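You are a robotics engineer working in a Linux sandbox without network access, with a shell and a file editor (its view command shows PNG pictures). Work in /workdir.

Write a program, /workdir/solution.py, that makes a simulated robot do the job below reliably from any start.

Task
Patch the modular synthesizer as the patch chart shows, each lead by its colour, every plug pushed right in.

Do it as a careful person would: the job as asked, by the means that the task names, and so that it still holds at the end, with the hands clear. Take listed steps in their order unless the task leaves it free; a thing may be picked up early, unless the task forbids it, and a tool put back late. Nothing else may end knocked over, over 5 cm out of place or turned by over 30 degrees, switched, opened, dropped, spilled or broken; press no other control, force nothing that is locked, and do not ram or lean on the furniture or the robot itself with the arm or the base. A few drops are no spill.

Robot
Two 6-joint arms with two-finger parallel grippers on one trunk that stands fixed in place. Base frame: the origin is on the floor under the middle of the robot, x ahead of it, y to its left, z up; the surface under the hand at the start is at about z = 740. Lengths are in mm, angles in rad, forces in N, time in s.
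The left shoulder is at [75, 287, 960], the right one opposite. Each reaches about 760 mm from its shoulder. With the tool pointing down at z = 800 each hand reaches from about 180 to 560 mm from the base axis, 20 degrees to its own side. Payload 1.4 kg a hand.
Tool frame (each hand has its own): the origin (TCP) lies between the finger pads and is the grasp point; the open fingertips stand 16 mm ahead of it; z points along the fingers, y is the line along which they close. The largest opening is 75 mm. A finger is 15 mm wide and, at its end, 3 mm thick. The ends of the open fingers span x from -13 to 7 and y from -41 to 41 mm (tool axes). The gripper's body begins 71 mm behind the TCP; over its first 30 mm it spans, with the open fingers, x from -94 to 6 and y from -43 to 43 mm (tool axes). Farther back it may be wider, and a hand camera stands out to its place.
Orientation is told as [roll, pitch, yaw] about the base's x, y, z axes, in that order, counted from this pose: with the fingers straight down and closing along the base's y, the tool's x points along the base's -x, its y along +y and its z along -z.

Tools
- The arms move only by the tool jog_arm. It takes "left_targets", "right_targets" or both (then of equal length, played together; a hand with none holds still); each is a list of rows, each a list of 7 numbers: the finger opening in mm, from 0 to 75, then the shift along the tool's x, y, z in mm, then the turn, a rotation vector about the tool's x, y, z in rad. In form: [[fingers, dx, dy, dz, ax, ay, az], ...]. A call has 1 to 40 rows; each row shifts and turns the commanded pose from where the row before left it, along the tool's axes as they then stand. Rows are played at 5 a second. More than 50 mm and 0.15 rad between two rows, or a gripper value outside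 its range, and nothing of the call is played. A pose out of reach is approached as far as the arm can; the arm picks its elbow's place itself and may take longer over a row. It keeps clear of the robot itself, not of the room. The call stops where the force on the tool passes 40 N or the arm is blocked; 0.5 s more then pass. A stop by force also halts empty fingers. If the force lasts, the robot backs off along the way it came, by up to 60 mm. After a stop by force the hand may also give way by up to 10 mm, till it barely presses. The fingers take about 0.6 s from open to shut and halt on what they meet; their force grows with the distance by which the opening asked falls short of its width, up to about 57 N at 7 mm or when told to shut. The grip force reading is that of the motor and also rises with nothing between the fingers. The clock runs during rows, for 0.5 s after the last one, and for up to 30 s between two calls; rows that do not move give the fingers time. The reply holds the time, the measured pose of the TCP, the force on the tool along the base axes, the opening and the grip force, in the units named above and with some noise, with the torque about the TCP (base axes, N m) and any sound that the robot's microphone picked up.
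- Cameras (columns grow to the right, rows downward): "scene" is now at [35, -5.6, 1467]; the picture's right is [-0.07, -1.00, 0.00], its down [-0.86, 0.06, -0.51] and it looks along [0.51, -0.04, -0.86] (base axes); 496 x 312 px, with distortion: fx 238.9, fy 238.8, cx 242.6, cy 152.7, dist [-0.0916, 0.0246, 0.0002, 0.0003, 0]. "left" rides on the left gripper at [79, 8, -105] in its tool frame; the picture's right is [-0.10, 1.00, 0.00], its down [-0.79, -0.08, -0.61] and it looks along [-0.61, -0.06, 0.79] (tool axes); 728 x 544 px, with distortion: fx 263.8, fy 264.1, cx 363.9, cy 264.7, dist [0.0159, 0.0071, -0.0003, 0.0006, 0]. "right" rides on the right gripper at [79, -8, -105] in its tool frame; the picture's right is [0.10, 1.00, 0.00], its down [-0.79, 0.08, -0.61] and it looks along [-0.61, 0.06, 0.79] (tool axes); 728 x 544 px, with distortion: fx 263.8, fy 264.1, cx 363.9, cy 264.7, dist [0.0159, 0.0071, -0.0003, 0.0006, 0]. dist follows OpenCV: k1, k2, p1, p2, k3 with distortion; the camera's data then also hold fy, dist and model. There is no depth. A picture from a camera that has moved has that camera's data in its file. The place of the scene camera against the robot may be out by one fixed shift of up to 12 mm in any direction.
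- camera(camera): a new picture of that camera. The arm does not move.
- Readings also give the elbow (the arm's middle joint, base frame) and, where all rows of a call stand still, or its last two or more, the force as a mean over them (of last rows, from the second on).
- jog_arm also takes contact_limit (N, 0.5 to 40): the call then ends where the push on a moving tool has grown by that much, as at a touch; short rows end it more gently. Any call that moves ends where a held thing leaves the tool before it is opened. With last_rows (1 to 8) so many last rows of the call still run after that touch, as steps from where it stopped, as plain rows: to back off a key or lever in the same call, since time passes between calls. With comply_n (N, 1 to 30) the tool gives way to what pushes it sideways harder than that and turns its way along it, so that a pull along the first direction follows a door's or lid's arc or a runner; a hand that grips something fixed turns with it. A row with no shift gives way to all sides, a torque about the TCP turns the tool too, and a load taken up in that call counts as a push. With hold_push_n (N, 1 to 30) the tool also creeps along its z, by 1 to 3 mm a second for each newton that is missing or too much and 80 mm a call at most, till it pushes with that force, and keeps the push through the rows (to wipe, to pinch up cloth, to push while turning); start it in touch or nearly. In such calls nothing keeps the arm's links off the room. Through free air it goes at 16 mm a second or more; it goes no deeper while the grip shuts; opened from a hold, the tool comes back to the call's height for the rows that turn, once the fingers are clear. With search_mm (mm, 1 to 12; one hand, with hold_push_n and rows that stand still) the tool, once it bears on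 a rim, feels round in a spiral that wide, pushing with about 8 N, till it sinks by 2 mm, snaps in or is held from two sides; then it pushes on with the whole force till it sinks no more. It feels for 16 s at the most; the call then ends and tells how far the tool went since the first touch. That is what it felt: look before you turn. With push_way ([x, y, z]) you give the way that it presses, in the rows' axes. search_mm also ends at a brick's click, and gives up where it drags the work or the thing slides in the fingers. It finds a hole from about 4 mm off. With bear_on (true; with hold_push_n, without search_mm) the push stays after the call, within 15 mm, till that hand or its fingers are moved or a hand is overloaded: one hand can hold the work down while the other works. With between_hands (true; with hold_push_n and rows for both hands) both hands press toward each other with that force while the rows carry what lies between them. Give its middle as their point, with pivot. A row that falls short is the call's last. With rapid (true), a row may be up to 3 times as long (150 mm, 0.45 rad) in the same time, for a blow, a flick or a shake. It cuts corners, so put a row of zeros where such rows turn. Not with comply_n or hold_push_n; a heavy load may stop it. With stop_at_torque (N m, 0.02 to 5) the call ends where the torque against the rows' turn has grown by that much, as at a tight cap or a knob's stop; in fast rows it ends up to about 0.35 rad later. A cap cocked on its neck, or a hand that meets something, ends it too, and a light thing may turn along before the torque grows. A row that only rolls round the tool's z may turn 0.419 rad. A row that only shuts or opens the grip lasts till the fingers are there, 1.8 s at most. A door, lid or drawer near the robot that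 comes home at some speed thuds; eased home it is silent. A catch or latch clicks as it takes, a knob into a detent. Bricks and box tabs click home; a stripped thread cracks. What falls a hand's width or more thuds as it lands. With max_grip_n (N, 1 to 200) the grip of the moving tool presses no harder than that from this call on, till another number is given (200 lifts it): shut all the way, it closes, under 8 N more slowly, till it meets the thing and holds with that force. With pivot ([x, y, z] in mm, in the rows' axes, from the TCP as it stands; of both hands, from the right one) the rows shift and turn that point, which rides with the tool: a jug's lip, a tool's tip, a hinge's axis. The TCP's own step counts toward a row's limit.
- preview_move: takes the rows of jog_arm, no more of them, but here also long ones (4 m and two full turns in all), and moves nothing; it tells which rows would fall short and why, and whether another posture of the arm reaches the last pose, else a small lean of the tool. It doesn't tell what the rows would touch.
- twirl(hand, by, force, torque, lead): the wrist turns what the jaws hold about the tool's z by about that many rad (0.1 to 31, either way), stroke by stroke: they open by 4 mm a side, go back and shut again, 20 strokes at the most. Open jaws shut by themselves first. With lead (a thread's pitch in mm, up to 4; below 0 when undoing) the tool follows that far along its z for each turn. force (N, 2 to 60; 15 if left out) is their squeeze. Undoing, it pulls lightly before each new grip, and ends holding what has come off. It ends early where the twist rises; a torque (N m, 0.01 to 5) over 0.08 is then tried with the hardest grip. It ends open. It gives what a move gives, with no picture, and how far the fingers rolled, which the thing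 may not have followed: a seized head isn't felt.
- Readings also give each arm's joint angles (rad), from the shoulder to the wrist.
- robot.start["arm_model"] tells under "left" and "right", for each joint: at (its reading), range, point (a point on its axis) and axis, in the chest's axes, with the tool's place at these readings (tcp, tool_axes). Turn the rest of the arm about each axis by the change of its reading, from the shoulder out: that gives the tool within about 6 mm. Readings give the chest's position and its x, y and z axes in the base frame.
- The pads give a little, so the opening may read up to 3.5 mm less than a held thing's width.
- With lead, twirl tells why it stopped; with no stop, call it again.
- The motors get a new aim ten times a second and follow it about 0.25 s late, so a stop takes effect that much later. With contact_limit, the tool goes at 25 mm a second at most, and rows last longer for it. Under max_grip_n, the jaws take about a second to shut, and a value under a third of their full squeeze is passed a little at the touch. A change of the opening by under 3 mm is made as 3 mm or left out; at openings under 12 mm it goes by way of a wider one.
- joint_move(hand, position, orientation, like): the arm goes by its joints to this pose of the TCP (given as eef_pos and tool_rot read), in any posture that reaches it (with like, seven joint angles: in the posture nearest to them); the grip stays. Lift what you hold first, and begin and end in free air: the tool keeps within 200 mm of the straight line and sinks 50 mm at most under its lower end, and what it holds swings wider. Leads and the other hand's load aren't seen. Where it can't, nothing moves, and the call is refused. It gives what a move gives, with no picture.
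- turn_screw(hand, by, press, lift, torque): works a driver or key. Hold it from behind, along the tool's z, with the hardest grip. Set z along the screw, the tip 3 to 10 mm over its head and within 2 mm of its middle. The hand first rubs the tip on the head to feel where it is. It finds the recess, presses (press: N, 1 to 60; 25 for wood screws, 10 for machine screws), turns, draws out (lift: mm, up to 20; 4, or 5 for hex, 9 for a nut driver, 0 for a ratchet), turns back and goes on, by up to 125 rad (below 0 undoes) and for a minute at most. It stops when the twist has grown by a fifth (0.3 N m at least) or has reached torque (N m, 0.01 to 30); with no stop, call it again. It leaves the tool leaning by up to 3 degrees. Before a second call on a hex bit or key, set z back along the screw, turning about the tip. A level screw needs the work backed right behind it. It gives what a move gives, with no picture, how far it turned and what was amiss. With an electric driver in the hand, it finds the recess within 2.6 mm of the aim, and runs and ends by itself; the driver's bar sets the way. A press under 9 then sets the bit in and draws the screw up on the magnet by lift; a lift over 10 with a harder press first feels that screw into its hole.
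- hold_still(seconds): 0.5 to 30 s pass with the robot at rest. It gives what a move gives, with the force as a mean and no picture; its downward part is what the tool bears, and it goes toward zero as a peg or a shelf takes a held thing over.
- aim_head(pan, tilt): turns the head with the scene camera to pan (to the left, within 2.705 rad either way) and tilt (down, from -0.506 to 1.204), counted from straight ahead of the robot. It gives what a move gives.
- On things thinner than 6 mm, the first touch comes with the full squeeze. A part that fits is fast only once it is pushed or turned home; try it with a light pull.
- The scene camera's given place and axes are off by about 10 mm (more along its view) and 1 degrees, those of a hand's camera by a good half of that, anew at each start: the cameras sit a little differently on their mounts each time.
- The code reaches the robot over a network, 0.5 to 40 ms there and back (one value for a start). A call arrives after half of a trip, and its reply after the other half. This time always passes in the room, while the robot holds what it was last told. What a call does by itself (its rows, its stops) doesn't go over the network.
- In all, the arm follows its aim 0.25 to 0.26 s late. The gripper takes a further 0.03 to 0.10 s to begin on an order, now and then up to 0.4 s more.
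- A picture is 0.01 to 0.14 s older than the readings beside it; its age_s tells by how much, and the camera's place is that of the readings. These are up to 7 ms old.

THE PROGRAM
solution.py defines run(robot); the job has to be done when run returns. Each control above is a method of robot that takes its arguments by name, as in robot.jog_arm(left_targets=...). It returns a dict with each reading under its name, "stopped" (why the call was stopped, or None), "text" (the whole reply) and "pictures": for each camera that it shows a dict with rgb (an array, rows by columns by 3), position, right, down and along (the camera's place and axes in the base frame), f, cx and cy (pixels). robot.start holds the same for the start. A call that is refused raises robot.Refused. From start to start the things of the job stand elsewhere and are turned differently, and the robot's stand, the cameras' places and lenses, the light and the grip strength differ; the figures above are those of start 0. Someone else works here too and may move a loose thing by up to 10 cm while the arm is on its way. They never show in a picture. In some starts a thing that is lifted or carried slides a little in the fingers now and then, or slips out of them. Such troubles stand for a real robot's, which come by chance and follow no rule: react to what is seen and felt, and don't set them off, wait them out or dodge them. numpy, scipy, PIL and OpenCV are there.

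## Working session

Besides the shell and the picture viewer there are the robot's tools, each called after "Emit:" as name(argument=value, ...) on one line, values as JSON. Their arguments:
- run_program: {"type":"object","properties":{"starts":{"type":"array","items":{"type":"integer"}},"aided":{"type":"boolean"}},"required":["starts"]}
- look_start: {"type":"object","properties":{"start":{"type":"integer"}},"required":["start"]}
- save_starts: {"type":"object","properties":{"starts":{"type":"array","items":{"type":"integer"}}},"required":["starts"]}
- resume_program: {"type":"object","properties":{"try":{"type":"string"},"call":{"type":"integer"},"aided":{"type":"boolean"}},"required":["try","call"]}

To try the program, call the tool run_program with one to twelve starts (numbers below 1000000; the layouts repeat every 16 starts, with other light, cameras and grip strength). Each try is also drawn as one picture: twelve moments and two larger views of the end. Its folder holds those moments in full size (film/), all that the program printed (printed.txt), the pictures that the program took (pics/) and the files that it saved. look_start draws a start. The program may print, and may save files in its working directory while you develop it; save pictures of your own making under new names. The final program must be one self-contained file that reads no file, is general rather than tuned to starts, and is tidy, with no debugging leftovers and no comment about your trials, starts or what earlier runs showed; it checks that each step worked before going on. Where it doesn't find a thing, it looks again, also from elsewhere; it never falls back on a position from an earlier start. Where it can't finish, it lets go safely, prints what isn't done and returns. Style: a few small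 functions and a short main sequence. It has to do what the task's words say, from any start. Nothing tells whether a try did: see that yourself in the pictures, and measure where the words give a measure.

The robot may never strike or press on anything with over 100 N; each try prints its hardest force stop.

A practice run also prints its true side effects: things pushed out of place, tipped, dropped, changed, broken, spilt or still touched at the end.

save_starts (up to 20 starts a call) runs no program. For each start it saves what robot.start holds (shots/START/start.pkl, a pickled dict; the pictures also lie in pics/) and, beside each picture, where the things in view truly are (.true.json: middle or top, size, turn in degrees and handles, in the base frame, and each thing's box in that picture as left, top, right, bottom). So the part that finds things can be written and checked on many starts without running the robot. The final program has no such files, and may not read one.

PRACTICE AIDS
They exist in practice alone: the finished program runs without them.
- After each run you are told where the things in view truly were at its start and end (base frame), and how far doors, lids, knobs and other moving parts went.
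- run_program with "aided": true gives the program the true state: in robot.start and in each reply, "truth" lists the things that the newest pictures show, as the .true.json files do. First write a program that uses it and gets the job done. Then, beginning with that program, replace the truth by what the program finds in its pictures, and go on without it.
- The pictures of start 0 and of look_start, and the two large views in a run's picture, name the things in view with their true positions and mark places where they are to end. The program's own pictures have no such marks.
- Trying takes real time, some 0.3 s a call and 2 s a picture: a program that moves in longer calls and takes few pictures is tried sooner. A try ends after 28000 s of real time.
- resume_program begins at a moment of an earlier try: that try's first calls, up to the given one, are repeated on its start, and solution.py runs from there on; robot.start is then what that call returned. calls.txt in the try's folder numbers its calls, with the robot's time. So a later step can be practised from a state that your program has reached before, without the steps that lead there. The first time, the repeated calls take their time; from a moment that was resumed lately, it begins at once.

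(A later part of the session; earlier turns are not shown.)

```bash
cd /workdir && ls -la . src dev && cat dev/job.txt && wc -l src/*.py && cat dev/x2.py dev/dbg.py dev/build.sh dev/n.sh dev/last.sh
```

```text
.:
total 104
drwxr-xr-x  9 agent agent  4096 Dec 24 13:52 .
drwxr-xr-x 22 root  root   4096 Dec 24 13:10 ..
drwxr-xr-x  3 agent agent  4096 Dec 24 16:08 dev
drwxr-xr-x  2 agent agent  4096 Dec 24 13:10 pics
drwxr-xr-x 58 agent agent  4096 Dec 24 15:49 runs
drwxr-xr-x 18 agent agent  4096 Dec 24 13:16 shots
-rw-r--r--  1 agent agent 61272 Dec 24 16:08 solution.py
drwxr-xr-x  2 agent agent  4096 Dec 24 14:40 src
drwxr-xr-x  3 agent agent  4096 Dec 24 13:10 start0
drwxr-xr-x  2 agent agent  4096 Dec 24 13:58 v

dev:
total 3100
drwxr-xr-x 3 agent agent    4096 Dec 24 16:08 .
drwxr-xr-x 9 agent agent    4096 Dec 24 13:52 ..
-rw-r--r-- 1 agent agent    5281 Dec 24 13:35 arm.py
-rw-r--r-- 1 agent agent     691 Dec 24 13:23 base.py
-rwxr-xr-x 1 agent agent      63 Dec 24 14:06 build.sh
-rw-r--r-- 1 agent agent 2945952 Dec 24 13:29 cal1.pkl
-rw-r--r-- 1 agent agent    4828 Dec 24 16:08 dbg.py
-rw-r--r-- 1 agent agent      15 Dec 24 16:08 job.txt
-rw-r--r-- 1 agent agent    2067 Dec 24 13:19 kin.py
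-rwxr-xr-x 1 agent agent     111 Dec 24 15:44 last.sh
-rw-r--r-- 1 agent agent     683 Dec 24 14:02 layouts.py
-rw-r--r-- 1 agent agent     247 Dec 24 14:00 lib.py
-rw-r--r-- 1 agent agent    1887 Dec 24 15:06 logs.py
-rw-r--r-- 1 agent agent    2968 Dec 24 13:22 m1.py
-rw-r--r-- 1 agent agent     605 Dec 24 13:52 m10.py
-rw-r--r-- 1 agent agent     621 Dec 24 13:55 m11.py
-rw-r--r-- 1 agent agent     734 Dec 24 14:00 m12.py
-rw-r--r-- 1 agent agent    1812 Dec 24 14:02 m13.py
-rw-r--r-- 1 agent agent    1125 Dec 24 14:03 m14.py
-rw-r--r-- 1 agent agent     240 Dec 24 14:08 m15.py
-rw-r--r-- 1 agent agent     767 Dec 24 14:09 m16.py
-rw-r--r-- 1 agent agent     752 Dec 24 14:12 m17.py
-rw-r--r-- 1 agent agent    1942 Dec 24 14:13 m18.py
-rw-r--r-- 1 agent agent    1571 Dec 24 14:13 m19.py
-rw-r--r-- 1 agent agent     990 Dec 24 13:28 m2.py
-rw-r--r-- 1 agent agent     928 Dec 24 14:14 m20.py
-rw-r--r-- 1 agent agent    1127 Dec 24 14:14 m21.py
-rw-r--r-- 1 agent agent     980 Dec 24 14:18 m22.py
-rw-r--r-- 1 agent agent    1670 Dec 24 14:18 m23.py
-rw-r--r-- 1 agent agent     652 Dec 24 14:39 m24.py
-rw-r--r-- 1 agent agent    1883 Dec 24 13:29 m3.py
-rw-r--r-- 1 agent agent    1007 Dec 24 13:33 m4.py
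-rw-r--r-- 1 agent agent     462 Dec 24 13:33 m5.py
-rw-r--r-- 1 agent agent    1449 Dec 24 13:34 m6.py
-rw-r--r-- 1 agent agent     503 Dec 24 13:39 m7.py
-rw-r--r-- 1 agent agent    1270 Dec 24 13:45 m8.py
-rw-r--r-- 1 agent agent     516 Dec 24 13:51 m9.py
-rw-r--r-- 1 agent agent    1082 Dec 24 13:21 mont.py
-rwxr-xr-x 1 agent agent     252 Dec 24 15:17 n.sh
drwxr-xr-x 2 agent agent    4096 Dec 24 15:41 old
-rw-r--r-- 1 agent agent    6226 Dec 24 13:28 panel.py
-rw-r--r-- 1 agent agent    2714 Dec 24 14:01 panels.pkl
-rw-r--r-- 1 agent agent    1033 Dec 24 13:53 plot.py
-rw-r--r-- 1 agent agent    2325 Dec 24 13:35 plug.py
-rw-r--r-- 1 agent agent      18 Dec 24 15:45 resume.txt
-rw-r--r-- 1 agent agent    1113 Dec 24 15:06 t1.py
-rw-r--r-- 1 agent agent     524 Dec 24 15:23 t2.py
-rw-r--r-- 1 agent agent     962 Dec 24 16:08 t3.py
-rw-r--r-- 1 agent agent     644 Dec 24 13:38 t_head.py
-rw-r--r-- 1 agent agent     398 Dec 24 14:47 v.py
-rw-r--r-- 1 agent agent    1065 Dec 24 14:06 x1.py
-rw-r--r-- 1 agent agent     525 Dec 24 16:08 x2.py
-rw-r--r-- 1 agent agent    1660 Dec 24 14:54 x3.py

src:
total 72
drwxr-xr-x 2 agent agent  4096 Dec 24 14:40 .
drwxr-xr-x 9 agent agent  4096 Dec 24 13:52 ..
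-rw-r--r-- 1 agent agent  4302 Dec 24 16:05 a_geom.py
-rw-r--r-- 1 agent agent  2985 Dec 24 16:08 b_world.py
-rw-r--r-- 1 agent agent  8021 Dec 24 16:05 c_view.py
-rw-r--r-- 1 agent agent  7548 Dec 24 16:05 d_plug.py
-rw-r--r-- 1 agent agent 10871 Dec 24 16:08 e_arm.py
-rw-r--r-- 1 agent agent  6443 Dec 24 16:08 f_bench.py
-rw-r--r-- 1 agent agent 15749 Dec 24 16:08 g_moves.py
new 0 blue red
  117 src/a_geom.py
   56 src/b_world.py
  149 src/c_view.py
  137 src/d_plug.py
  195 src/e_arm.py
  127 src/f_bench.py
  327 src/g_moves.py
 1108 total

def run(robot):
    bench = Bench(robot)
    job = open('/workdir/dev/job.txt').read().split()
    if job[0] == 'new':
        bench.calibrate()
    else:
        what = restore(bench, job[0], int(job[1]))
        if what[0] == 'plug_in':
            plug_in(bench, what[1]); lay_down(bench)
    for colour in job[2:] or CHART:
        for _ in range(2):
            if not bench.jacks_of(colour):
                patch(bench, colour)
    mark(bench, 'end', bench.plugged)
    for arm in bench.arms:
        bench.park(arm)


# ================= dev only
import pickle, time, sys, os
np.set_printoptions(precision=1, suppress=True, linewidth=170)
LOG, TRUTH, CALLS, STATES = [], {}, [0], {}
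def show(x):
    if isinstance(x, Plug): return f'P({x.middle} {np.round(x.axis * 100).astype(int)} {np.round(x.scores * 100).astype(int)})'.replace('  ', ' ')
    return f'{x:.1f}' if isinstance(x, float) else str(x)
OUT = open('notes.txt', 'w')
def note(*a): print(f'[{CALLS[0]} {TRUTH.get("t", 0):.0f}s]', *map(show, a), file=OUT, flush=True)
def mark(bench, *what):
    note('=====', *what[:4])
    STATES[CALLS[0]] = dict(what=what, plugged=dict(bench.plugged), home=bench.home, out=[a.hand for a in bench.out],
        arms=[{k: (v.middle, v.axis) if isinstance(v, Plug) else v for k, v in a.__dict__.items() if k not in ('robot', 'linkage', 'other')} for a in bench.arms])
    for a in STATES[CALLS[0]]['arms']: a['reply'] = {k: v for k, v in a['reply'].items() if k != 'pictures'}
def restore(bench, run, call):
    st = pickle.load(open(f'/workdir/runs/{run}/states.pkl', 'rb'))[call]
    bench.plugged = st['plugged']; bench.home = st['home']; bench.out = {a for a in bench.arms if a.hand in st['out']}; CALLS[0] = call
    for a, d in zip(bench.arms, st['arms']): a.__dict__.update(d); a.held = a.held and Plug(*a.held)
    return st['what']
def dev_plug(arm, seen, colour):
    L = [t for t in TRUTH.get('now', []) if t['name'] == colour + ' plug']
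    if not L: return
    c = [apply(inv(arm.panel()), np.array(t['centre'])) for t in L]; i = int(np.argmin([np.linalg.norm(x - seen.middle) for x in c]))
    a = arm.panel()[:3, :3] @ seen.axis
    note('      true', c[i] - seen.middle, 'tilt', L[i]['tilt'], 'est', round(np.degrees(np.arccos(-a[2]))))
def dev_truth(arm, colour=''):
    out = []
    for t in TRUTH.get('now', []):
        c = apply(inv(arm.panel()), np.array(t['centre'])).round().astype(int).tolist()
        if t['name'].startswith(colour) and t['name'].endswith(' plug') and (colour or c[2] > 20): out.append(f"{t['name'][0]}{c}y{t['yaw'] + 90:.0f}t{t['tilt']}")
        if t['name'].startswith('modular'): out.append(f"S{c}y{t['yaw'] + 90:.0f}t{t['tilt']}")
    return ' '.join(out).replace(', ', ' ')
def dev_look(arm): arm.look(); note('   truth', dev_truth(arm))
def dev_scene(bench, arm, colour=''):
    bench.robot.camera(camera='scene'); note('   scene', arm.at(HOLD), np.array(arm.reply[arm.hand + '_wrist_force']), dev_truth(arm, colour))
def dev_rel(arm, goal, tip):
    f = unit(goal[:3, 2] * [1, 1, 0]); return np.array([f, np.cross(UP, f), UP]) @ (arm.at(tip) - apply(goal, tip))
class Spy:
    def __init__(s, robot): s.r = robot; s.start = robot.start; s.Refused = robot.Refused
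    def __getattr__(s, name):
        def call(**k):
            r = getattr(s.r, name)(**k); CALLS[0] += 1; TRUTH['last'] = r
            if 'time_s' in r: TRUTH['t'] = r['time_s']
            if r.get('truth'): TRUTH['now'] = r['truth']
            return r
        return call
_look, _play, _init = Arm.look, play, Arm.__init__
def init(self, robot, hand):
    if 'pictures' not in robot.start or hand not in robot.start['pictures']:
        robot.start = pickle.load(open('/workdir/shots/0/start.pkl', 'rb'))
    _init(self, robot, hand)
def look(self, *a, **k):
    v = _look(self, *a, **k); r = TRUTH['last']; p = r['pictures'][self.hand]
    LOG.append(dict(hand=self.hand, pic={k: x for k, x in p.items() if k != 'rgb'}, jpg=cv2.imencode('.png', p['rgb'])[1], T=v.T, placed=v.placed, joints=self.joints, errors=self.errors, call=CALLS[0],
                    tool=self.tool(), mount=self.mount(), panel=self.panel(), given_mount=self.given_mount, given_panel=self.given_panel, blocks=apply(self.tool(), gripper_blocks(self.width())), truth=r.get('truth'), gap=self.width()))
    note(f'  look#{len(LOG) - 1} {self.hand[0]}', tuple(int(x) for x in v.fit), *((v.off * np.repeat([57.3, 1], 3), round(v.chi)) if hasattr(v, 'off') else ()), ('SLID' if v.slid else '') if v.placed else 'UNPLACED')
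    return v
def play(paths):
    ok = _play(paths); self = next(iter(paths))
    if not ok: note('  STOP', [a.hand[0] for a in paths], [l[:130] for l in self.reply['text'].split('\n') if 'reach' in l or 'stopped' in l], *[(a.joints * 100).round().astype(int) for a in paths])
    if 'heard' in self.reply['text']: note('  ', [l for l in self.reply['text'].split('\n') if 'heard' in l])
    return ok
Arm.look, Arm.__init__ = look, init
_run = run
def run(robot):
    t0 = time.time()
    try: _run(Spy(robot))
    except Exception:
        import traceback; print(''.join(l for l in traceback.format_exc().splitlines(True) if '^' not in l)[-900:])
    finally:
        pickle.dump(LOG, open('log.pkl', 'wb')); pickle.dump(STATES, open('states.pkl', 'wb')); print('real s', round(time.time() - t0), 'cpu', round(time.process_time()))
#!/bin/bash
cd /workdir; cat src/[a-y]_*.py "$@" > solution.py
#!/bin/bash
# usage: n.sh run [from_call to_call]
awk -v a=${2:-0} -v b=${3:-99999} '{c=substr($1,2)+0} c>=a && c<=b' /workdir/runs/$1/notes.txt | grep -v 'look#.*[0-9] *$' | grep -v 'found$' | sed 's/  */ /g; s/\[ /[/g; s/ \]/]/g' | cut -c1-${W:-170}
#!/bin/bash
# notes of the newest run folder
cd /workdir; r=$(ls -t runs | head -1); echo $r; dev/n.sh $r "$@"
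```

```bash
cd /workdir && cat src/a_geom.py src/b_world.py src/c_view.py
```

```text
"""Patch the modular synthesizer as its patch chart shows.

Everything is reckoned in the panel's frame: origin in the middle of the panel's top, x toward the knobs,
y to the left, z up. Lengths are in mm.
"""
import functools
import itertools

import cv2
import numpy as np
from scipy.spatial.transform import Rotation

DOWN = np.diag([-1.0, 1.0, -1.0])
UP = np.array([0.0, 0.0, 1.0])


# ---------------------------------------------------------------- geometry

def unit(v):
    return v / (np.linalg.norm(v, axis=-1, keepdims=True) + 1e-12)


def rot(vector):
    return Rotation.from_rotvec(vector).as_matrix()


def rotvec(R):
    return Rotation.from_matrix(R).as_rotvec()


def euler(axes, *angles):
    return Rotation.from_euler(axes, np.stack(np.broadcast_arrays(*angles), -1)).as_matrix()


def pose(R, place, point=(0, 0, 0)):
    """The pose, or poses, with axes R that bring the own `point` to `place`."""
    p = place - (R @ np.asarray(point, float)[..., None])[..., 0]
    T = np.zeros(p.shape[:-1] + (4, 4))
    T[..., :3, :3], T[..., :3, 3], T[..., 3, 3] = R, p, 1
    return T


def shifted(T, by):
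    return pose(T[..., :3, :3], T[..., :3, 3] + by)


def nudged(T, d):
    return pose(rot(d[:3]) @ T[:3, :3], T[:3, 3] + d[3:])


def between(A, B):
    """The turn and the shift that lead from pose A to pose B."""
    return np.r_[rotvec(B[:3, :3] @ A[:3, :3].T), B[:3, 3] - A[:3, 3]]


def apply(T, points):
    moved = np.atleast_2d(points) @ np.swapaxes(T[..., :3, :3], -1, -2) + T[..., None, :3, 3]
    return moved[..., 0, :] if np.ndim(points) == 1 else moved


def inv(T):
    return np.linalg.inv(T)


def leaning(heading, lean):
    """Tool axes with the fingers leaning from straight down toward `heading`, the camera behind them."""
    return euler('ZY', np.radians(heading), -np.radians(lean)) @ DOWN


def grid(*axes):
    return np.stack(np.meshgrid(*axes, indexing='ij'), -1).reshape(-1, len(axes)).astype(float)


class Linkage:
    """Closed-form kinematics of one arm, in the base frame."""
    UPPER, FORE, BEND, WRIST, TCP = 264.0, 252.25, 0.2402, 74.1, np.array([44.0, 0.0, 166.3])
    LOW = np.array([-2.0, -0.4, 0.52, -1.44, 0.15, -1.98])
    HIGH = np.array([2.0, 1.95, 2.75, 1.44, 2.99, 1.98])

    def __init__(self, side):
        self.foot = np.array([60.1, 300.0 * side, 960.0])

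    def reach_out(self, q):
        """The elbow, the forearm's end and the wrist's centre."""
        fore = q[..., 1] + q[..., 2] - self.BEND
        angles = np.stack([q[..., 1], fore, fore + self.BEND + q[..., 3]], -1)
        lengths = np.array([self.UPPER, self.FORE, self.WRIST])
        out, up = 20 + np.cumsum(lengths * np.sin(angles), -1), np.cumsum(lengths * np.cos(angles), -1)
        return self.foot + np.stack([out * np.cos(q[..., :1]), out * np.sin(q[..., :1]), up], -1)

    def fk(self, q):
        R = euler('ZYX', q[..., 0], q[..., 1:4].sum(-1) - np.pi, np.pi / 2 - q[..., 4]) @ leaning(-np.degrees(q[..., 5]), 0)
        return pose(R, self.reach_out(q)[..., 2, :], -self.TCP)

    def ik(self, T):
        w = apply(T, -self.TCP) - self.foot
        q1 = np.arctan2(w[..., 1], w[..., 0])
        pitch, side, roll = Rotation.from_matrix(euler('ZY', -q1, 0) @ T[..., :3, :3] @ DOWN).as_euler('YXZ').T
        out = np.hypot(w[..., 0], w[..., 1]) - 20 + self.WRIST * np.sin(pitch)
        up = w[..., 2] + self.WRIST * np.cos(pitch)
        cos = (out ** 2 + up ** 2 - self.UPPER ** 2 - self.FORE ** 2) / (2 * self.UPPER * self.FORE)
        bend = np.arccos(np.clip(cos, -1, 1)) - np.maximum(cos - 1, 0)
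        q2 = np.arctan2(out, up) - np.arctan2(self.FORE * np.sin(bend), self.UPPER + self.FORE * np.cos(bend))
        q3 = bend + self.BEND
        return np.stack([q1, q2, q3, pitch + np.pi - q2 - q3, np.pi / 2 - side, -roll], -1)

    def slack(self, q):
        """How far the joints are from their nearest limit; below 0 the pose is out of reach."""
        return np.minimum(q - self.LOW, self.HIGH - q).min(-1)

    def slopes(self, q, point):
        """How the tool's `point` moves with each joint."""
        return (apply(self.fk(q + 1e-5 * np.eye(6)), point) - apply(self.fk(q), point)).T / 1e-5


def tool_reading(reply, hand):
    return pose(euler('xyz', *reply[hand + '_tool_rot']) @ DOWN, np.array(reply[hand + '_eef_pos']))


# ---------------------------------------------------------------- the synthesizer, the plugs and the gripper

PANEL_HEIGHT, TABLE = 790.0, -50.0
JACKS = np.array([(x, 160 - 80 * module + y, 0.6) for module in range(5)
                  for x, y in ((-39.25, 20), (-39.25, -20), (-1.25, 0))])
CHART = {'blue': (4, 11), 'red': (0, 5), 'yellow': (1, 8), 'pink': (7, 14), 'green': (10, 12)}
RADIUS, SLEEVE, PIN = 5.5, 13.0, 27.0    # a plug's radius; from its sleeve's middle to the sleeve's end and the pin's tip
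HOLD = np.array([-1.0, 0.0, 11.0])       # where a plug is gripped, in the tool's frame
BEHIND = 1.0                             # how far that is behind the sleeve's middle

# Obstacles are boxes, from their lowest to their highest corner: table, case, knobs, chart, tape recorder.
FIXTURES = [((-2000, -2000, -500), (2000, 2000, TABLE)), ((-66, -215, -99), (66, 215, 1)),
            ((24, -190, -99), (44, 190, 11)), ((260, -350, -99), (400, 350, 300)), ((-150, 480, -99), (400, 900, 80))]

# Sections through a finger: z, x of its back, thickness at the front and at the back.
FINGER = [(16, -8, 3, 3), (-10, -30, 8, 9), (-38, -60, 19, 27), (-50, -95, 23, 33), (-70, -95, 23, 33)]
HOUSING = [((-94, 6), (-44, 44), (-94, -70)), ((-79, -9), (-35, 35), (-200, -94)),
           ((-9, 73), (-12, 12), (-128, -116)), ((73, 97), (-22, 22), (-128, -102))]


def gripper_blocks(gap):
    """The gripper as blocks of eight corners in the tool's frame; the camera and its stalk come last."""
    sections = np.array([[(6, 0, z), (6, front, z), (x, 0, z), (x, back, z)] for z, x, front, back in FINGER], float)
    finger = np.concatenate([sections[:-1], sections[1:]], 1) + [0, gap / 2, 0]
    return np.concatenate([finger, finger * [1, -1, 1], [grid(*box) for box in HOUSING]])


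@functools.lru_cache()
def gripper_points(gap):
    u = grid(*[np.linspace(0, 1, 4)] * 3)[:, None]
    weights = np.where(grid(*[(0, 1)] * 3), u, 1 - u).prod(-1)
    return (weights @ gripper_blocks(gap)).reshape(-1, 3)


def bulk(T):
    """Boxes round the gripper at the pose T."""
    balls = np.array([(0, 0, 0, 18), (-30, 0, -30, 30), (-50, 0, -70, 50), (-44, 0, -130, 45), (-44, 0, -190, 50), (70, 0, -115, 30)])
    return [(centre - radius, centre + radius) for centre, radius in zip(apply(T, balls[:, :3]), balls[:, 3])]


def distance(points, boxes):
    """How far the points are outside the nearest box."""
    x, y, z = np.moveaxis(points, -1, 0).astype(np.float32, order='C')
    nearest = np.inf
    for (x0, y0, z0), (x1, y1, z1) in np.float32(boxes):
        across = np.maximum(np.maximum(x0 - x, x - x1), np.maximum(y0 - y, y - y1))
        nearest = np.minimum(nearest, np.maximum(across, np.maximum(z0 - z, z - z1)))
    return nearest


def clearance(T, gap, boxes):
    """The room that the gripper has at the poses T. Its fingertips may touch."""
    points = gripper_points(gap)
    return (distance(apply(T, points), boxes) + np.clip(points[:, 2] - 6, 0, None)).min(-1)


# ---------------------------------------------------------------- pictures and the panel in them

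def camera_pose(picture):
    u, _, vt = np.linalg.svd(np.array([picture['right'], picture['down'], picture['along']]).T)
    return pose(u @ vt, np.array(picture['position']))


class View:
    """A picture, the pose T of its camera and a mask of what the robot itself doesn't hide."""

    def __init__(self, picture, T):
        self.T, self.K = T, np.array([[picture['f'], 0, picture['cx']], [0, picture['fy'], picture['cy']], [0, 0, 1]])
        source = cv2.initUndistortRectifyMap(self.K, np.array(picture['dist']), None, self.K, picture['rgb'].shape[1::-1], cv2.CV_32F)
        smooth = cv2.GaussianBlur(picture['rgb'].astype(np.float32), (0, 0), 0.6)
        self.image = cv2.remap(smooth, *source, cv2.INTER_LINEAR, borderMode=cv2.BORDER_REPLICATE)
        self.log = np.log(self.image + 8)
        self.tint = self.log[..., ::2] - self.log[..., 1:2]
        self.free = cv2.remap(np.ones_like(source[0]), *source, cv2.INTER_NEAREST)

    def project(self, points, T=None):
        P = (self.K @ inv(self.T if T is None else T)[:3]).astype(points.dtype)
        u, v, w = P[:, :3] @ points.reshape(-1, 3).T + P[:, 3:]
        return np.stack([u, v] / np.maximum(w, 1), -1).reshape(points.shape[:-1] + (2,))

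    def slopes(self, points, T):
        """Where the points are seen, and how that changes as the camera turns and shifts."""
        at = self.project(points, T)
        return at, np.stack([self.project(points, nudged(T, d)) - at for d in 1e-4 * np.eye(6)], -1) / 1e-4

    def cover(self, blocks):
        """A mask that is 0 where these convex sets of points show."""
        mask = np.ones_like(self.free)
        for block in blocks:
            block = block[apply(inv(self.T), block)[:, 2] > 5]
            if len(block):
                cv2.fillConvexPoly(mask, cv2.convexHull(self.project(block).clip(-9000, 9000).round().astype(np.int32)), 0)
        return mask

    def layers(self, image):
        """The image for points above the panel, and for those below it, which the synthesizer's case may hide."""
        return np.dstack([image, image * self.cover([grid(np.linspace(-66, 66, 12), np.linspace(-215, 215, 40), [0])])])

    def read(self, layers, points):
        values = sample(layers, self.project(points))
        return np.where(points[..., 2] < -2, values[..., 1], values[..., 0])


def sample(image, pixels):
    values = cv2.remap(image, pixels.reshape(len(pixels), -1, 2).astype(np.float32), None, cv2.INTER_LINEAR)
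    return values.reshape(pixels.shape[:-1] + image.shape[2:])


def find_panel(view):
    """The panel's pose in the base frame by its pattern of light and dark modules, and how well that fits."""
    cell, cheek, modules = 4.0, (70, 45, 30), [(170, 155, 140), (150, 150, 155), (60, 75, 105), (55, 55, 60)]
    pattern = np.full((40, 108, 3), cheek, np.float32)
    pattern[36:] = 150, 115, 70
    for i, shade in enumerate((0, 2, 1, 3, 0)):
        pattern[4:36, 4 + 20 * i:24 + 20 * i] = modules[shade]
    ground = grid(np.arange(100, 850, cell), np.arange(-800, 800, cell), [0]).reshape(-1, 400, 3)
    best = (-1, None)
    for yaw in np.radians(np.arange(-75, 76, 2.5)):
        frame = pose(rot(yaw * UP), PANEL_HEIGHT * UP)
        above = sample(view.log, view.project(apply(frame, ground)))
        _, fit, _, (col, row) = cv2.minMaxLoc(cv2.matchTemplate(above, np.log(pattern + 8), cv2.TM_CCOEFF_NORMED))
        if fit > best[0]:
            best = fit, pose(frame[:3, :3], apply(frame, ground[row, col] + cell * np.array([19.5, 53.5, 0])))
    return best


def panel_edges():
    """Points on the panel's edges, the way to their brighter side and the colour channel that shows it."""
    rows = [(x, y, 0, 0, side, 0, 0) for y, side in ((120, 1), (40, -1), (-40, 1), (-120, -1)) for x in range(-61, 62, 5)]
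    for y in grid((160, 0, -160), range(-35, 36, 5)).sum(1):
        rows += [(-64.25, y, -0.7, 1, 0, 0, 2), (65.1, y, 0.7, -1, 0, 0, 2)]
    rows = np.array(rows)
    return rows[:, :3], rows[:, 3:6], rows[:, 6].astype(int)


EDGE_AT, EDGE_SIDE, EDGE_CHANNEL = panel_edges()


def edge_profiles(view, T, reach):
    """The rise in brightness across each edge point, by half pixels; how the points move; which are in view."""
    at, slopes = view.slopes(EDGE_AT, T)
    along = unit(view.project(EDGE_AT + np.cross(EDGE_SIDE, 0.5 * UP), T) - at)
    across = along[:, ::-1] * [-1, 1]
    across *= np.sign(((view.project(EDGE_AT + 0.5 * EDGE_SIDE, T) - at) * across).sum(1, keepdims=True))
    line = at[:, None] + np.arange(-reach - 2, reach + 2.1, 0.5)[:, None] * across[:, None]
    profile = sum(sample(view.log, line + k * along[:, None]) for k in (-1.5, 0, 1.5)) / 3
    light = np.exp(profile[np.arange(len(at)), :, EDGE_CHANNEL])
    rise = 2 * (light[:, 6:-2] - light[:, 2:-6]) / (light[:, 8:] + light[:, :-8])
    seen = (sample(view.free, line) > 0.9) & (apply(inv(T), EDGE_AT)[:, 2:] > 30)
    seen = seen[:, 8:] & seen[:, :-8]
    return rise * seen, np.einsum('ij,ijk->ik', across, slopes), seen[:, 2 * reach]


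def hole_centres(view, T):
    """The jacks whose holes show, and the holes' pixels."""
    offsets = grid(np.linspace(-4, 4, 33), np.linspace(-4, 4, 33), [0])
    radius = np.linalg.norm(offsets, axis=1)
    pixels = view.project(JACKS[:, None] + offsets, T)
    light = sample(view.image, pixels).max(-1)
    rim, dark = np.percentile(light[:, radius > 3], 25, axis=1), light[:, radius < 2.5].min(1)
    size = np.linalg.svd(pixels[:, [32, -33]] - pixels[:, :1], compute_uv=False)[:, 1]
    shows = (sample(view.free, pixels) > 0.9).all(1) & (dark < 0.7 * rim) & (rim - dark > 8) & (size > 3.5)
    weight = (np.clip((dark + rim)[:, None] / 2 - light, 0, None) * (radius < 3.8))[shows, :, None]
    return JACKS[shows], (pixels[shows] * weight).sum(1) / weight.sum(1)


def climb(score, cov, rounds, count):
    """The offset from zero with the best score, by ever narrower random draws."""
    draw, mean = np.random.default_rng(0), np.zeros(len(cov))
    for step in range(rounds):
        tries = draw.multivariate_normal(mean, cov, count)
        best = tries[np.argsort(-score(tries, step))[:count // 12]]
        mean, cov = best.mean(0), 1.25 * np.cov(best.T) + 0.1 * cov
    return mean


def fit_camera(view, doubt, least):
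    """The camera's pose by the panel's edges and holes and its covariance; None unless at `least` so many points fit."""
    rise, slopes, _ = edge_profiles(view, view.T, 70)
    maps = [cv2.GaussianBlur(np.clip(rise - 0.08, 0, 0.3), (0, 1), blur) for blur in np.geomspace(20, 3, 12)]

    def score(tries, step):
        return maps[step][np.arange(len(rise)), np.clip(np.rint(2 * tries @ slopes.T).astype(int) + 140, 0, 280)].sum(1)

    T = nudged(view.T, climb(score, doubt, 12, 800))
    for reach in (8, 5, 4, 3, 2, 2):
        rise, slopes, seen = edge_profiles(view, T, reach + 1)
        peak = np.argmax(rise[:, 2:-2], 1) + 2
        a, b, c = (rise[np.arange(len(peak)), peak + i] for i in (-1, 0, 1))
        edge = (b > 0.15) & (b >= a) & (b >= c) & (a > 0) & (c > 0)
        jacks, holes = hole_centres(view, T) if reach <= 3 else (JACKS[:0], np.zeros((0, 2)))
        at, hole_slopes = view.slopes(jacks, T)
        A = np.vstack([slopes[edge], hole_slopes.reshape(-1, 6)])
        off = np.r_[((peak + 0.5 * (a - c) / np.minimum(a - 2 * b + c, -1e-6)) / 2 - reach - 1)[edge], (holes - at).ravel()]
        worth, d = np.r_[np.ones(edge.sum()), np.full(holes.size, 8)], np.zeros(6)
        for _ in range(5):
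            weight = worth / (1 + ((off - A @ d) / (0.25 * reach)) ** 2) ** 2
            firmness = A.T @ (A * weight[:, None]) + inv(doubt)
            d = np.linalg.solve(firmness, A.T @ (weight * off) - inv(doubt) @ between(view.T, T))
        T = nudged(T, d)
    fits = (np.abs(off - A @ d) < 0.8)[:edge.sum()].sum()
    view.fit = fits, seen.sum(), len(jacks)
    return (T, inv(firmness)) if fits > max(least, 0.6 * seen.sum()) else None
```

```bash
cd /workdir && cat src/d_plug.py src/e_arm.py
```

```text
# ---------------------------------------------------------------- plugs in the pictures

# Colours as (log red/green, log blue/green): the leads, and the wood, panel and wall behind them.
TINTS = {'red': (1.15, -0.17), 'yellow': (0.24, -1.4), 'blue': (-0.42, 0.55), 'green': (-0.75, -0.65), 'pink': (0.68, 0.3)}
BACKDROPS = [(0.22, -0.33), (0.08, -0.08), (-0.2, 0.25), (0.38, 0.1), (0.55, -0.45)]


def colour_map(view, colour):
    """How much each pixel is of the lead's colour, from -1 to 1."""
    red, blue = cv2.split(view.tint)

    def share(back_red, back_blue):
        way = TINTS[colour][0] - back_red, TINTS[colour][1] - back_blue
        return ((red - back_red) * way[0] + (blue - back_blue) * way[1]) / (way[0] ** 2 + way[1] ** 2 + 1e-3)

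    core = np.all([share(*other) > 0.45 for other in BACKDROPS + [t for name, t in TINTS.items() if name != colour]], 0)
    away = cv2.distanceTransform((~core).astype(np.uint8), cv2.DIST_L2, 5)
    weight, *around = (cv2.GaussianBlur(np.float32(away > 2.5) * part, (0, 0), 2) for part in (1, red, blue))
    rim = np.clip((share(*(around / (weight + 1e-6))) - 0.45) / 0.3, -1, 1)
    return view.layers(np.where(away > 2.5, -1, np.where(weight < 0.01, 1, rim)).astype(np.float32))


# Points on a plug's outline (along it, across it, toward its rim), the way out there, and the part: side, end, tail.
OUTLINE = np.array([(s, (5.2 + s / 55) * side, 0, 0, side, 0, 0) for s in (-11, -6, -1, 4, 8, 11.5) for side in (-1, 1)]
                   + [(SLEEVE, t, np.sqrt(27.5 - t * t), 1, 0, 0, 1) for t in (-3.4, -2, -0.7, 0.7, 2, 3.4)]
                   + [(s, (5.4 + s / 7.2) * side, 0, 0, side, 0, 2) for s in (-16, -19, -22, -25) for side in (-1, 1)])


def agreement(view, colours, middles, axes):
    """How well each outline point lies on an edge of the colour, for plugs with these middles and axes."""
    ray = middles - view.T[:3, 3]
    across = unit(np.cross(axes, ray))
    rim = np.cross(across, axes) * -np.sign((axes * ray).sum(-1, keepdims=True))
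    pixel = np.linalg.norm(ray[0]) / view.K[0, 0]
    probes = OUTLINE[:, None, :3] + OUTLINE[:, None, 3:6] * np.array([[-pixel], [pixel], [-2.4], [3]])
    values = view.read(colours, np.float32(middles)[:, None] + np.float32(probes.reshape(-1, 3)) @ np.float32(np.stack([axes, across, rim], 1)))
    return values.reshape(len(ray), -1, 4) @ [0.25, -0.25, 0.25, -0.25]


def plug_frame(axis):
    """Axes with z along the plug and x as far upward as can be."""
    y = unit(np.cross(axis, UP + [1e-3, 0, 0]))
    return np.stack([np.cross(y, axis), y, axis], -1)


class Plug:
    """A plug by its sleeve's middle and its axis toward the pin; `scores` tell how well each sight shows it."""

    def __init__(self, middle, axis, scores=()):
        self.middle, self.axis, self.scores = middle, axis, np.array(scores)

    def moved(self, T):
        return Plug(apply(T, self.middle), T[..., :3, :3] @ self.axis, self.scores)

    def along(self, mm):
        return self.middle + np.multiply.outer(mm, self.axis)

    def lies(self):
        return self.middle[2] < TABLE + 2 * RADIUS and abs(self.axis[2]) < 0.25

    def score(self):
        """Off the table it takes two sights to place a plug."""
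        return np.sort(np.r_[0, self.scores])[-1 if self.lies() else -2]

    def refit(self, sights, spread=(3, 3, 3, 0.25, 0.25), lying=1):
        """The plug near this one that fits best in the sights, pairs of a view and its colour map. The spread is in
        depth, across and along the plug as the last sight shows it, then in tilt, the first two ways."""
        across = unit(np.cross(self.axis, self.middle - sights[-1][0].T[:3, 3]))
        frame = np.array([np.cross(across, self.axis), across, self.axis])

        def vary(d):
            return self.middle + d[:, :3] @ frame, unit(self.axis + d[:, 3:] @ frame[:2])

        def score(d, _):
            middles, axes = vary(d)
            height, tilt = middles[:, 2] - TABLE - RADIUS, np.abs(axes[:, 2])
            unlikely = 0.02 * np.minimum(np.abs(height), 6) + 0.4 * np.minimum(tilt, 0.3) + 0.1 * np.maximum(-1.5 - height, 0)
            fit = sum(agreement(*sight, middles, axes).mean(1) for sight in sights)
            return fit - lying * unlikely - 0.005 * ((d / spread) ** 2).sum(1)

        middles, axes = vary(climb(score, np.diag(np.square(spread)), 9, 240)[None])
        agree = np.array([agreement(*sight, middles, axes)[0] for sight in sights])
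        parts = np.sort([agree[:, OUTLINE[:, 6] == part].mean(1) for part in range(3)], 0)
        return Plug(middles[0], axes[0], (parts[0] + parts[1]) / 2)


def sights_of(views, colour):
    return [(view, colour_map(view, colour)) for view in views]


def plug_near(spot, sights):
    """The plug that fits best around this spot, whichever way it points."""
    draw = np.random.default_rng(0)
    axes = unit(draw.normal(size=(1500, 3)) * [1, 1, 0.1 if spot[2] < TABLE + 2 * RADIUS else 1])
    middles = spot + axes * draw.uniform(-12, 12, (1500, 1)) + draw.normal(size=(1500, 3)) * [1.2, 1.2, 0.5]
    best = np.argmax(sum(agreement(*sight, middles, axes).mean(1) for sight in sights))
    fits = [Plug(middles[best], sign * axes[best]).refit(sights) for sign in (1, -1)]
    return max(fits, key=lambda fit: fit.scores.sum())


def stands_out(plug, sights):
    """False if what looks like a plug is only a part of some larger thing of its colour."""
    view, colours = sights[np.argmax(plug.scores)]
    around = plug.middle + grid(range(-44, 45, 2), range(-44, 45, 2), [0])
    return not plug.lies() or (view.read(colours, around[None]) > 0).mean() < 0.27


def in_line(plug, other, sights):
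    """True if the sight that shows the plug best shows the other one at the same spot."""
    best = np.argmax(plug.scores)
    eye = sights[best][0].T[:3, 3]
    return other.scores[best] > 0.4 and np.linalg.norm(np.cross(unit(plug.middle - eye), other.along([-8, 0, 8]) - eye), axis=1).min() < 8


def find_plugs(sights, low, high, allowed):
    """The plugs that the sights show between the corners `low` and `high`, where they are `allowed`; the best first."""
    space = np.float32(np.stack(np.meshgrid(*map(np.arange, low, high, (4, 4, 5)), indexing='ij'), -1))
    widths = [np.zeros(space.shape[:3])]
    for view, colours in sights:
        thick = view.layers(cv2.distanceTransform(np.uint8(colours[..., 0] > 0), cv2.DIST_L2, 5))
        radius = view.read(thick, space) * ((space - view.T[:3, 3]) @ view.T[:3, 2]) / view.K[0, 0]
        widths.append(np.minimum(radius, 3 * RADIUS - 1.5 * radius))
    second, first = np.sort(widths, 0)[-2:]
    width = np.where(space[..., 2] > TABLE + RADIUS, second, np.maximum(0.9 * first, 1.1 * second))
    crowding = cv2.blur(np.float32(width[..., 0] > 3.2), (23, 23))[..., None]
    space, rank, plugs = space[width > 3.2], (width * (1 - crowding) ** 2)[width > 3.2], []
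    left = (distance(space, FIXTURES[:2]) > 2) & allowed(space)
    while left.any() and len(plugs) < 10:
        spot = space[np.argmax(rank * left)]
        plugs.append(plug_near(spot, sights))
        left &= np.linalg.norm(space[:, None] - np.vstack([spot, plugs[-1].along([-16, -8, 0, 8])]), axis=-1).min(1) > 11
    plugs.sort(key=lambda plug: np.maximum(plug.scores, 0).sum(), reverse=True)
    plugs = [plug for i, plug in enumerate(plugs) if plug.score() > 0.45 and allowed(plug.middle) and stands_out(plug, sights)
             and not any(in_line(plug, better, sights) for better in plugs[:i])]
    return sorted(plugs, key=Plug.score, reverse=True)


# ---------------------------------------------------------------- the arms

class Arm:
    """One arm. From its camera's pictures of the panel it learns its own errors: the offsets of its six joints,
    the turn and shift of its camera on the mount, and the turn and shift of the panel."""
    DOUBT = np.diag(np.r_[0.015, 0.02, 0.025, 0.04, 0.04, 0.04, [0.012] * 3, [4] * 3, 0.03, 15, 15, 4] ** 2)
    SLIDE = np.diag(np.r_[[0] * 12, 0.06, 15, 15, 0] ** 2)    # the added doubt when the synthesizer has slid
    WOBBLE = np.diag(np.repeat([0.004, 0.8], 3) ** 2)         # what the errors don't explain of the camera's pose
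    FRICTION = np.array([3, 13, 7, 7, 4, 4]) / 1000           # how far the joints trail their aim, rad
    STIFFNESS = np.array([80, 80, 80, 10, 10, 10]) * 1000     # N mm / rad
    PARKED = np.array([0.9, -0.25, 1.9, 1.2, np.pi / 2, 0])

    def __init__(self, robot, hand):
        self.robot, self.hand, self.side = robot, hand, 1 if hand == 'left' else -1
        self.linkage, self.other = Linkage(self.side), None
        self.parked = self.PARKED * [self.side, 1, 1, 1, 1, 1]
        self.read(robot.start)
        self.aim, self.gap, self.held = self.joints, 75, None
        self.given_mount = inv(tool_reading(self.reply, hand)) @ camera_pose(self.reply['pictures'][hand])
        self.given_panel = pose(np.eye(3), PANEL_HEIGHT * UP)
        self.errors, self.cov, self.sag = np.zeros(16), self.DOUBT, np.zeros(6)

    def read(self, reply):
        self.reply, self.joints = reply, self.linkage.ik(tool_reading(reply, self.hand))

    def panel(self, errors=None):
        errors = self.errors if errors is None else errors
        return self.given_panel @ pose(rot(errors[12] * UP), errors[13:])

    def mount(self, errors=None):
        errors = self.errors if errors is None else errors
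        return self.given_mount @ pose(rot(errors[6:9]), errors[9:12])

    def tool(self, joints=None, errors=None):
        errors = self.errors if errors is None else errors
        return inv(self.panel(errors)) @ self.linkage.fk((self.joints if joints is None else joints) + errors[:6])

    def camera(self, errors):
        return self.tool(None, errors) @ self.mount(errors)

    def solve(self, T):
        return self.linkage.ik(self.panel() @ T) - self.errors[:6]

    def slack(self, T):
        return self.linkage.slack(self.solve(T))

    def at(self, point=HOLD):
        return apply(self.tool(), point)

    def shoulder(self):
        return apply(inv(self.panel()), self.linkage.foot)

    def outward(self, places):
        """The headings from the shoulder to these places."""
        way = places - self.shoulder()
        return np.degrees(np.arctan2(way[..., 1], way[..., 0]))

    def width(self):
        return self.reply[self.hand + '_finger_gap']

    def holds(self):
        return self.gap == 0 and 7.5 < self.width() < 12

    def learn(self, camera, noise):
        """A Kalman step with this measured pose of the camera."""
        errors = self.errors
        for _ in range(3):
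            off = between(self.camera(errors), camera)
            slopes = np.stack([off - between(self.camera(errors + d), camera) for d in 1e-5 * np.eye(16)], 1) / 1e-5
            gain = self.cov @ slopes.T @ inv(slopes @ self.cov @ slopes.T + noise)
            errors = self.errors + gain @ (off + slopes @ (errors - self.errors))
        self.errors, self.cov = errors, self.cov - gain @ slopes @ self.cov

    def look(self):
        """A view from the hand's camera, placed by the panel where that shows. It also notices if the panel has slid."""
        picture = self.robot.camera(camera=self.hand)['pictures'][self.hand]
        self.joints = self.linkage.ik(camera_pose(picture) @ inv(self.given_mount))
        view, before = View(picture, self.camera(self.errors)), self.panel()
        view.free *= cv2.erode(view.cover(apply(self.tool(), gripper_blocks(self.width())[:10])), None)
        slopes = np.stack([between(view.T, self.camera(self.errors + d)) for d in 1e-5 * np.eye(16)], 1) / 1e-5
        for slid in (False, True):
            cov = self.cov + self.SLIDE * (1 if slid else 0.001)
            doubt = slopes @ cov @ slopes.T + self.WOBBLE
            fit = fit_camera(view, 3 * doubt + np.diag(np.diag(doubt)) * (not slid), 80 if slid else 40)
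            off = fit and between(view.T, fit[0])
            if fit: view.off, view.chi, view.slid = off, off @ inv(doubt + fit[1]) @ off, slid
            view.placed = bool(fit) and off @ inv(doubt + fit[1]) @ off < 40
            if view.placed:
                view.T, self.cov = fit[0], cov
                self.learn(view.T, fit[1] + self.WOBBLE)
                if slid:
                    self.other.given_panel = self.panel() @ inv(before) @ self.other.given_panel
                    self.other.cov = self.other.cov + 0.03 * self.SLIDE
                break
        return view

    def rows(self, path):
        poses = self.linkage.fk(np.vstack([self.aim, path]))
        steps = inv(poses[:-1]) @ poses[1:]
        return np.c_[np.full(len(path), self.gap), steps[:, :3, 3], rotvec(steps[:, :3, :3])]

    def grip(self, gap):
        self.gap = gap
        return play({self: [self.aim] * 5})

    def line(self, goal):
        """Poses on the way to the goal: the grip goes straight while the joints turn the tool evenly."""
        turns = self.tool(np.linspace(self.joints, self.solve(goal), 25))[:, :3, :3]
        return pose(turns, np.linspace(self.at(), apply(goal, HOLD), 25), HOLD)

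    def route(self, goal, boxes, room):
        """Joint angles on a way to the goal that rises as far as it takes to keep `room` from the boxes."""
        way, lifts = self.line(goal), np.arange(0, 200, 10)
        rooms = np.array([clearance(shifted(way, lift * UP), 40, boxes) for lift in lifts])
        need = lifts[np.argmax(rooms >= np.minimum(room, rooms.max(0) - 5), 0)]
        need = np.minimum(np.maximum.accumulate(need), np.maximum.accumulate(need[::-1])[::-1])
        poses = np.concatenate([shifted(way[0], np.outer(np.linspace(0, need[0], 6), UP)),
                                shifted(way, np.outer(need, UP)),
                                shifted(way[-1], np.outer(np.linspace(need[-1], 0, 6), UP))])
        return self.solve(poses[1:]) + self.sag

    def nudge(self, goal, pace=5):
        """A straight move with allowance for the joints' friction."""
        ahead = self.sag + self.FRICTION * np.clip((self.solve(goal) - self.joints) / 0.006, -1, 1)
        return sweep({self: self.solve(self.line(goal)[4::5]) + ahead}, pace)

    def settle(self, goal, point, tolerance):
        """Bring the tool's `point` to within the tolerance of its place at the goal, in free air."""
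        for _ in range(3):
            if np.linalg.norm((apply(goal, point) - self.at(point)) / tolerance) < 1:
                break
            before = self.joints
            self.nudge(goal)
            lag, moved = self.aim - self.joints, self.joints - before
            self.sag = self.sag + 0.5 * (np.abs(moved) > 0.003) * (lag - self.FRICTION * np.sign(moved) - self.sag)
            self.sag = np.clip(self.sag, lag - 1.2 * self.FRICTION, lag + 1.2 * self.FRICTION).clip(-0.03, 0.03)

    def press(self, poses, point, forces):
        """Follow the poses, a row to each, while the tool's `point` bears on what it touches with these forces."""
        way = self.solve(poses)
        ahead = self.sag + 0.7 * self.FRICTION * np.clip(np.diff(way, axis=0, prepend=way[:1]) / 0.002, -1, 1)
        return play({self: way + ahead + forces @ self.panel()[:3, :3].T @ self.linkage.slopes(way[0], point) / self.STIFFNESS})

    def strain(self, poses, gap, boxes):
        """How much the poses lack of comfortable reach and room; about 10 where either is used up."""
        lack = 1000 * np.maximum(0.1 - self.slack(poses), 0) ** 2
        lack[lack < 80] += np.maximum(9 - clearance(poses[lack < 80], gap, boxes), 0) ** 2 / 5
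        return lack

    def aloft(self, place, turn=0):
        """A pose in easy reach with the grip at this place in the air."""
        poses = pose(leaning(self.outward(place) + turn, np.arange(45, 81, 5)), place, HOLD)
        return poses[np.argmax(np.minimum(self.slack(poses), 0.1))]

    def viewpoint(self, target, boxes, turn=0, slant=25, far=280, roll=0):
        """The tool pose that shows the target above the fingertips: as near as can be to the wished slant from straight
        down, turn from the arm's own direction (toward its other side), distance and roll of the camera."""
        change = grid(range(-45, 46, 15), range(-30, 31, 10), range(-40, 121, 40))
        turns, slants, fars = (change + [turn, slant, far]).T
        R = leaning(self.outward(target) - self.side * turns, slants - 15) @ rot(np.radians(roll) * np.array([-0.26, 0, 0.97]))
        poses = pose(R, target, self.mount()[:3, 3] + np.outer(fars, [-0.26, 0, 0.97]))
        cost = np.abs(change) @ [1, 1.5, 0.3] + 1000 * (self.slack(poses) < 0.05)
        return poses[np.argmin(cost + 100 * np.maximum(45 - clearance(poses, 75, boxes), 0))]


def play(paths):
    """Send the arms' aims along paths of joint angles, a row to each unless it is too far. True if nothing stopped them."""
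    steps = np.stack([arm.rows(path)[:, 1:].reshape(-1, 2, 3) for arm, path in paths.items()])
    parts = (np.linalg.norm(steps, axis=3) / (46, 0.138)).max((0, 2)).astype(int) + 1
    paths = {arm: np.concatenate([np.linspace(a, b, n + 1)[1:] for a, b, n in zip([arm.aim, *path], path, parts)])
             for arm, path in paths.items()}
    mover = next(iter(paths))
    for rows in np.array_split(np.arange(parts.sum()), parts.sum() // 40 + 1):
        reply = mover.robot.jog_arm(**{arm.hand + '_targets': arm.rows(path[rows]).tolist() for arm, path in paths.items()})
        stopped = reply['stopped'] or 'out of reach' in reply['text']
        for arm in (mover, mover.other):
            arm.read(reply)
        for arm, path in paths.items():
            arm.aim = arm.joints if stopped else path[rows[-1]]
        if stopped:
            return False
    return True


def sweep(corners, pace):
    """Play paths through these joint angles at about `pace` mm a row, easing in and out."""
    corners = {arm: np.vstack([arm.aim, np.clip(way, Linkage.LOW - 0.04, Linkage.HIGH + 0.04)]) for arm, way in corners.items()}
    lengths = {arm: np.r_[0, np.cumsum(np.linalg.norm(np.diff(way, axis=0) * [500, 500, 400, 350, 350, 300], axis=1))] + 1e-9
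               for arm, way in corners.items()}
    t = np.linspace(0, 1, int(1.3 * max(length[-1] for length in lengths.values()) / pace) + 3)[1:]
    share = 0.5 * t + 0.5 * t * t * (3 - 2 * t)
    return play({arm: np.stack([np.interp(share * lengths[arm][-1], lengths[arm], angles) for angles in way.T], 1)
                 for arm, way in corners.items()})
```

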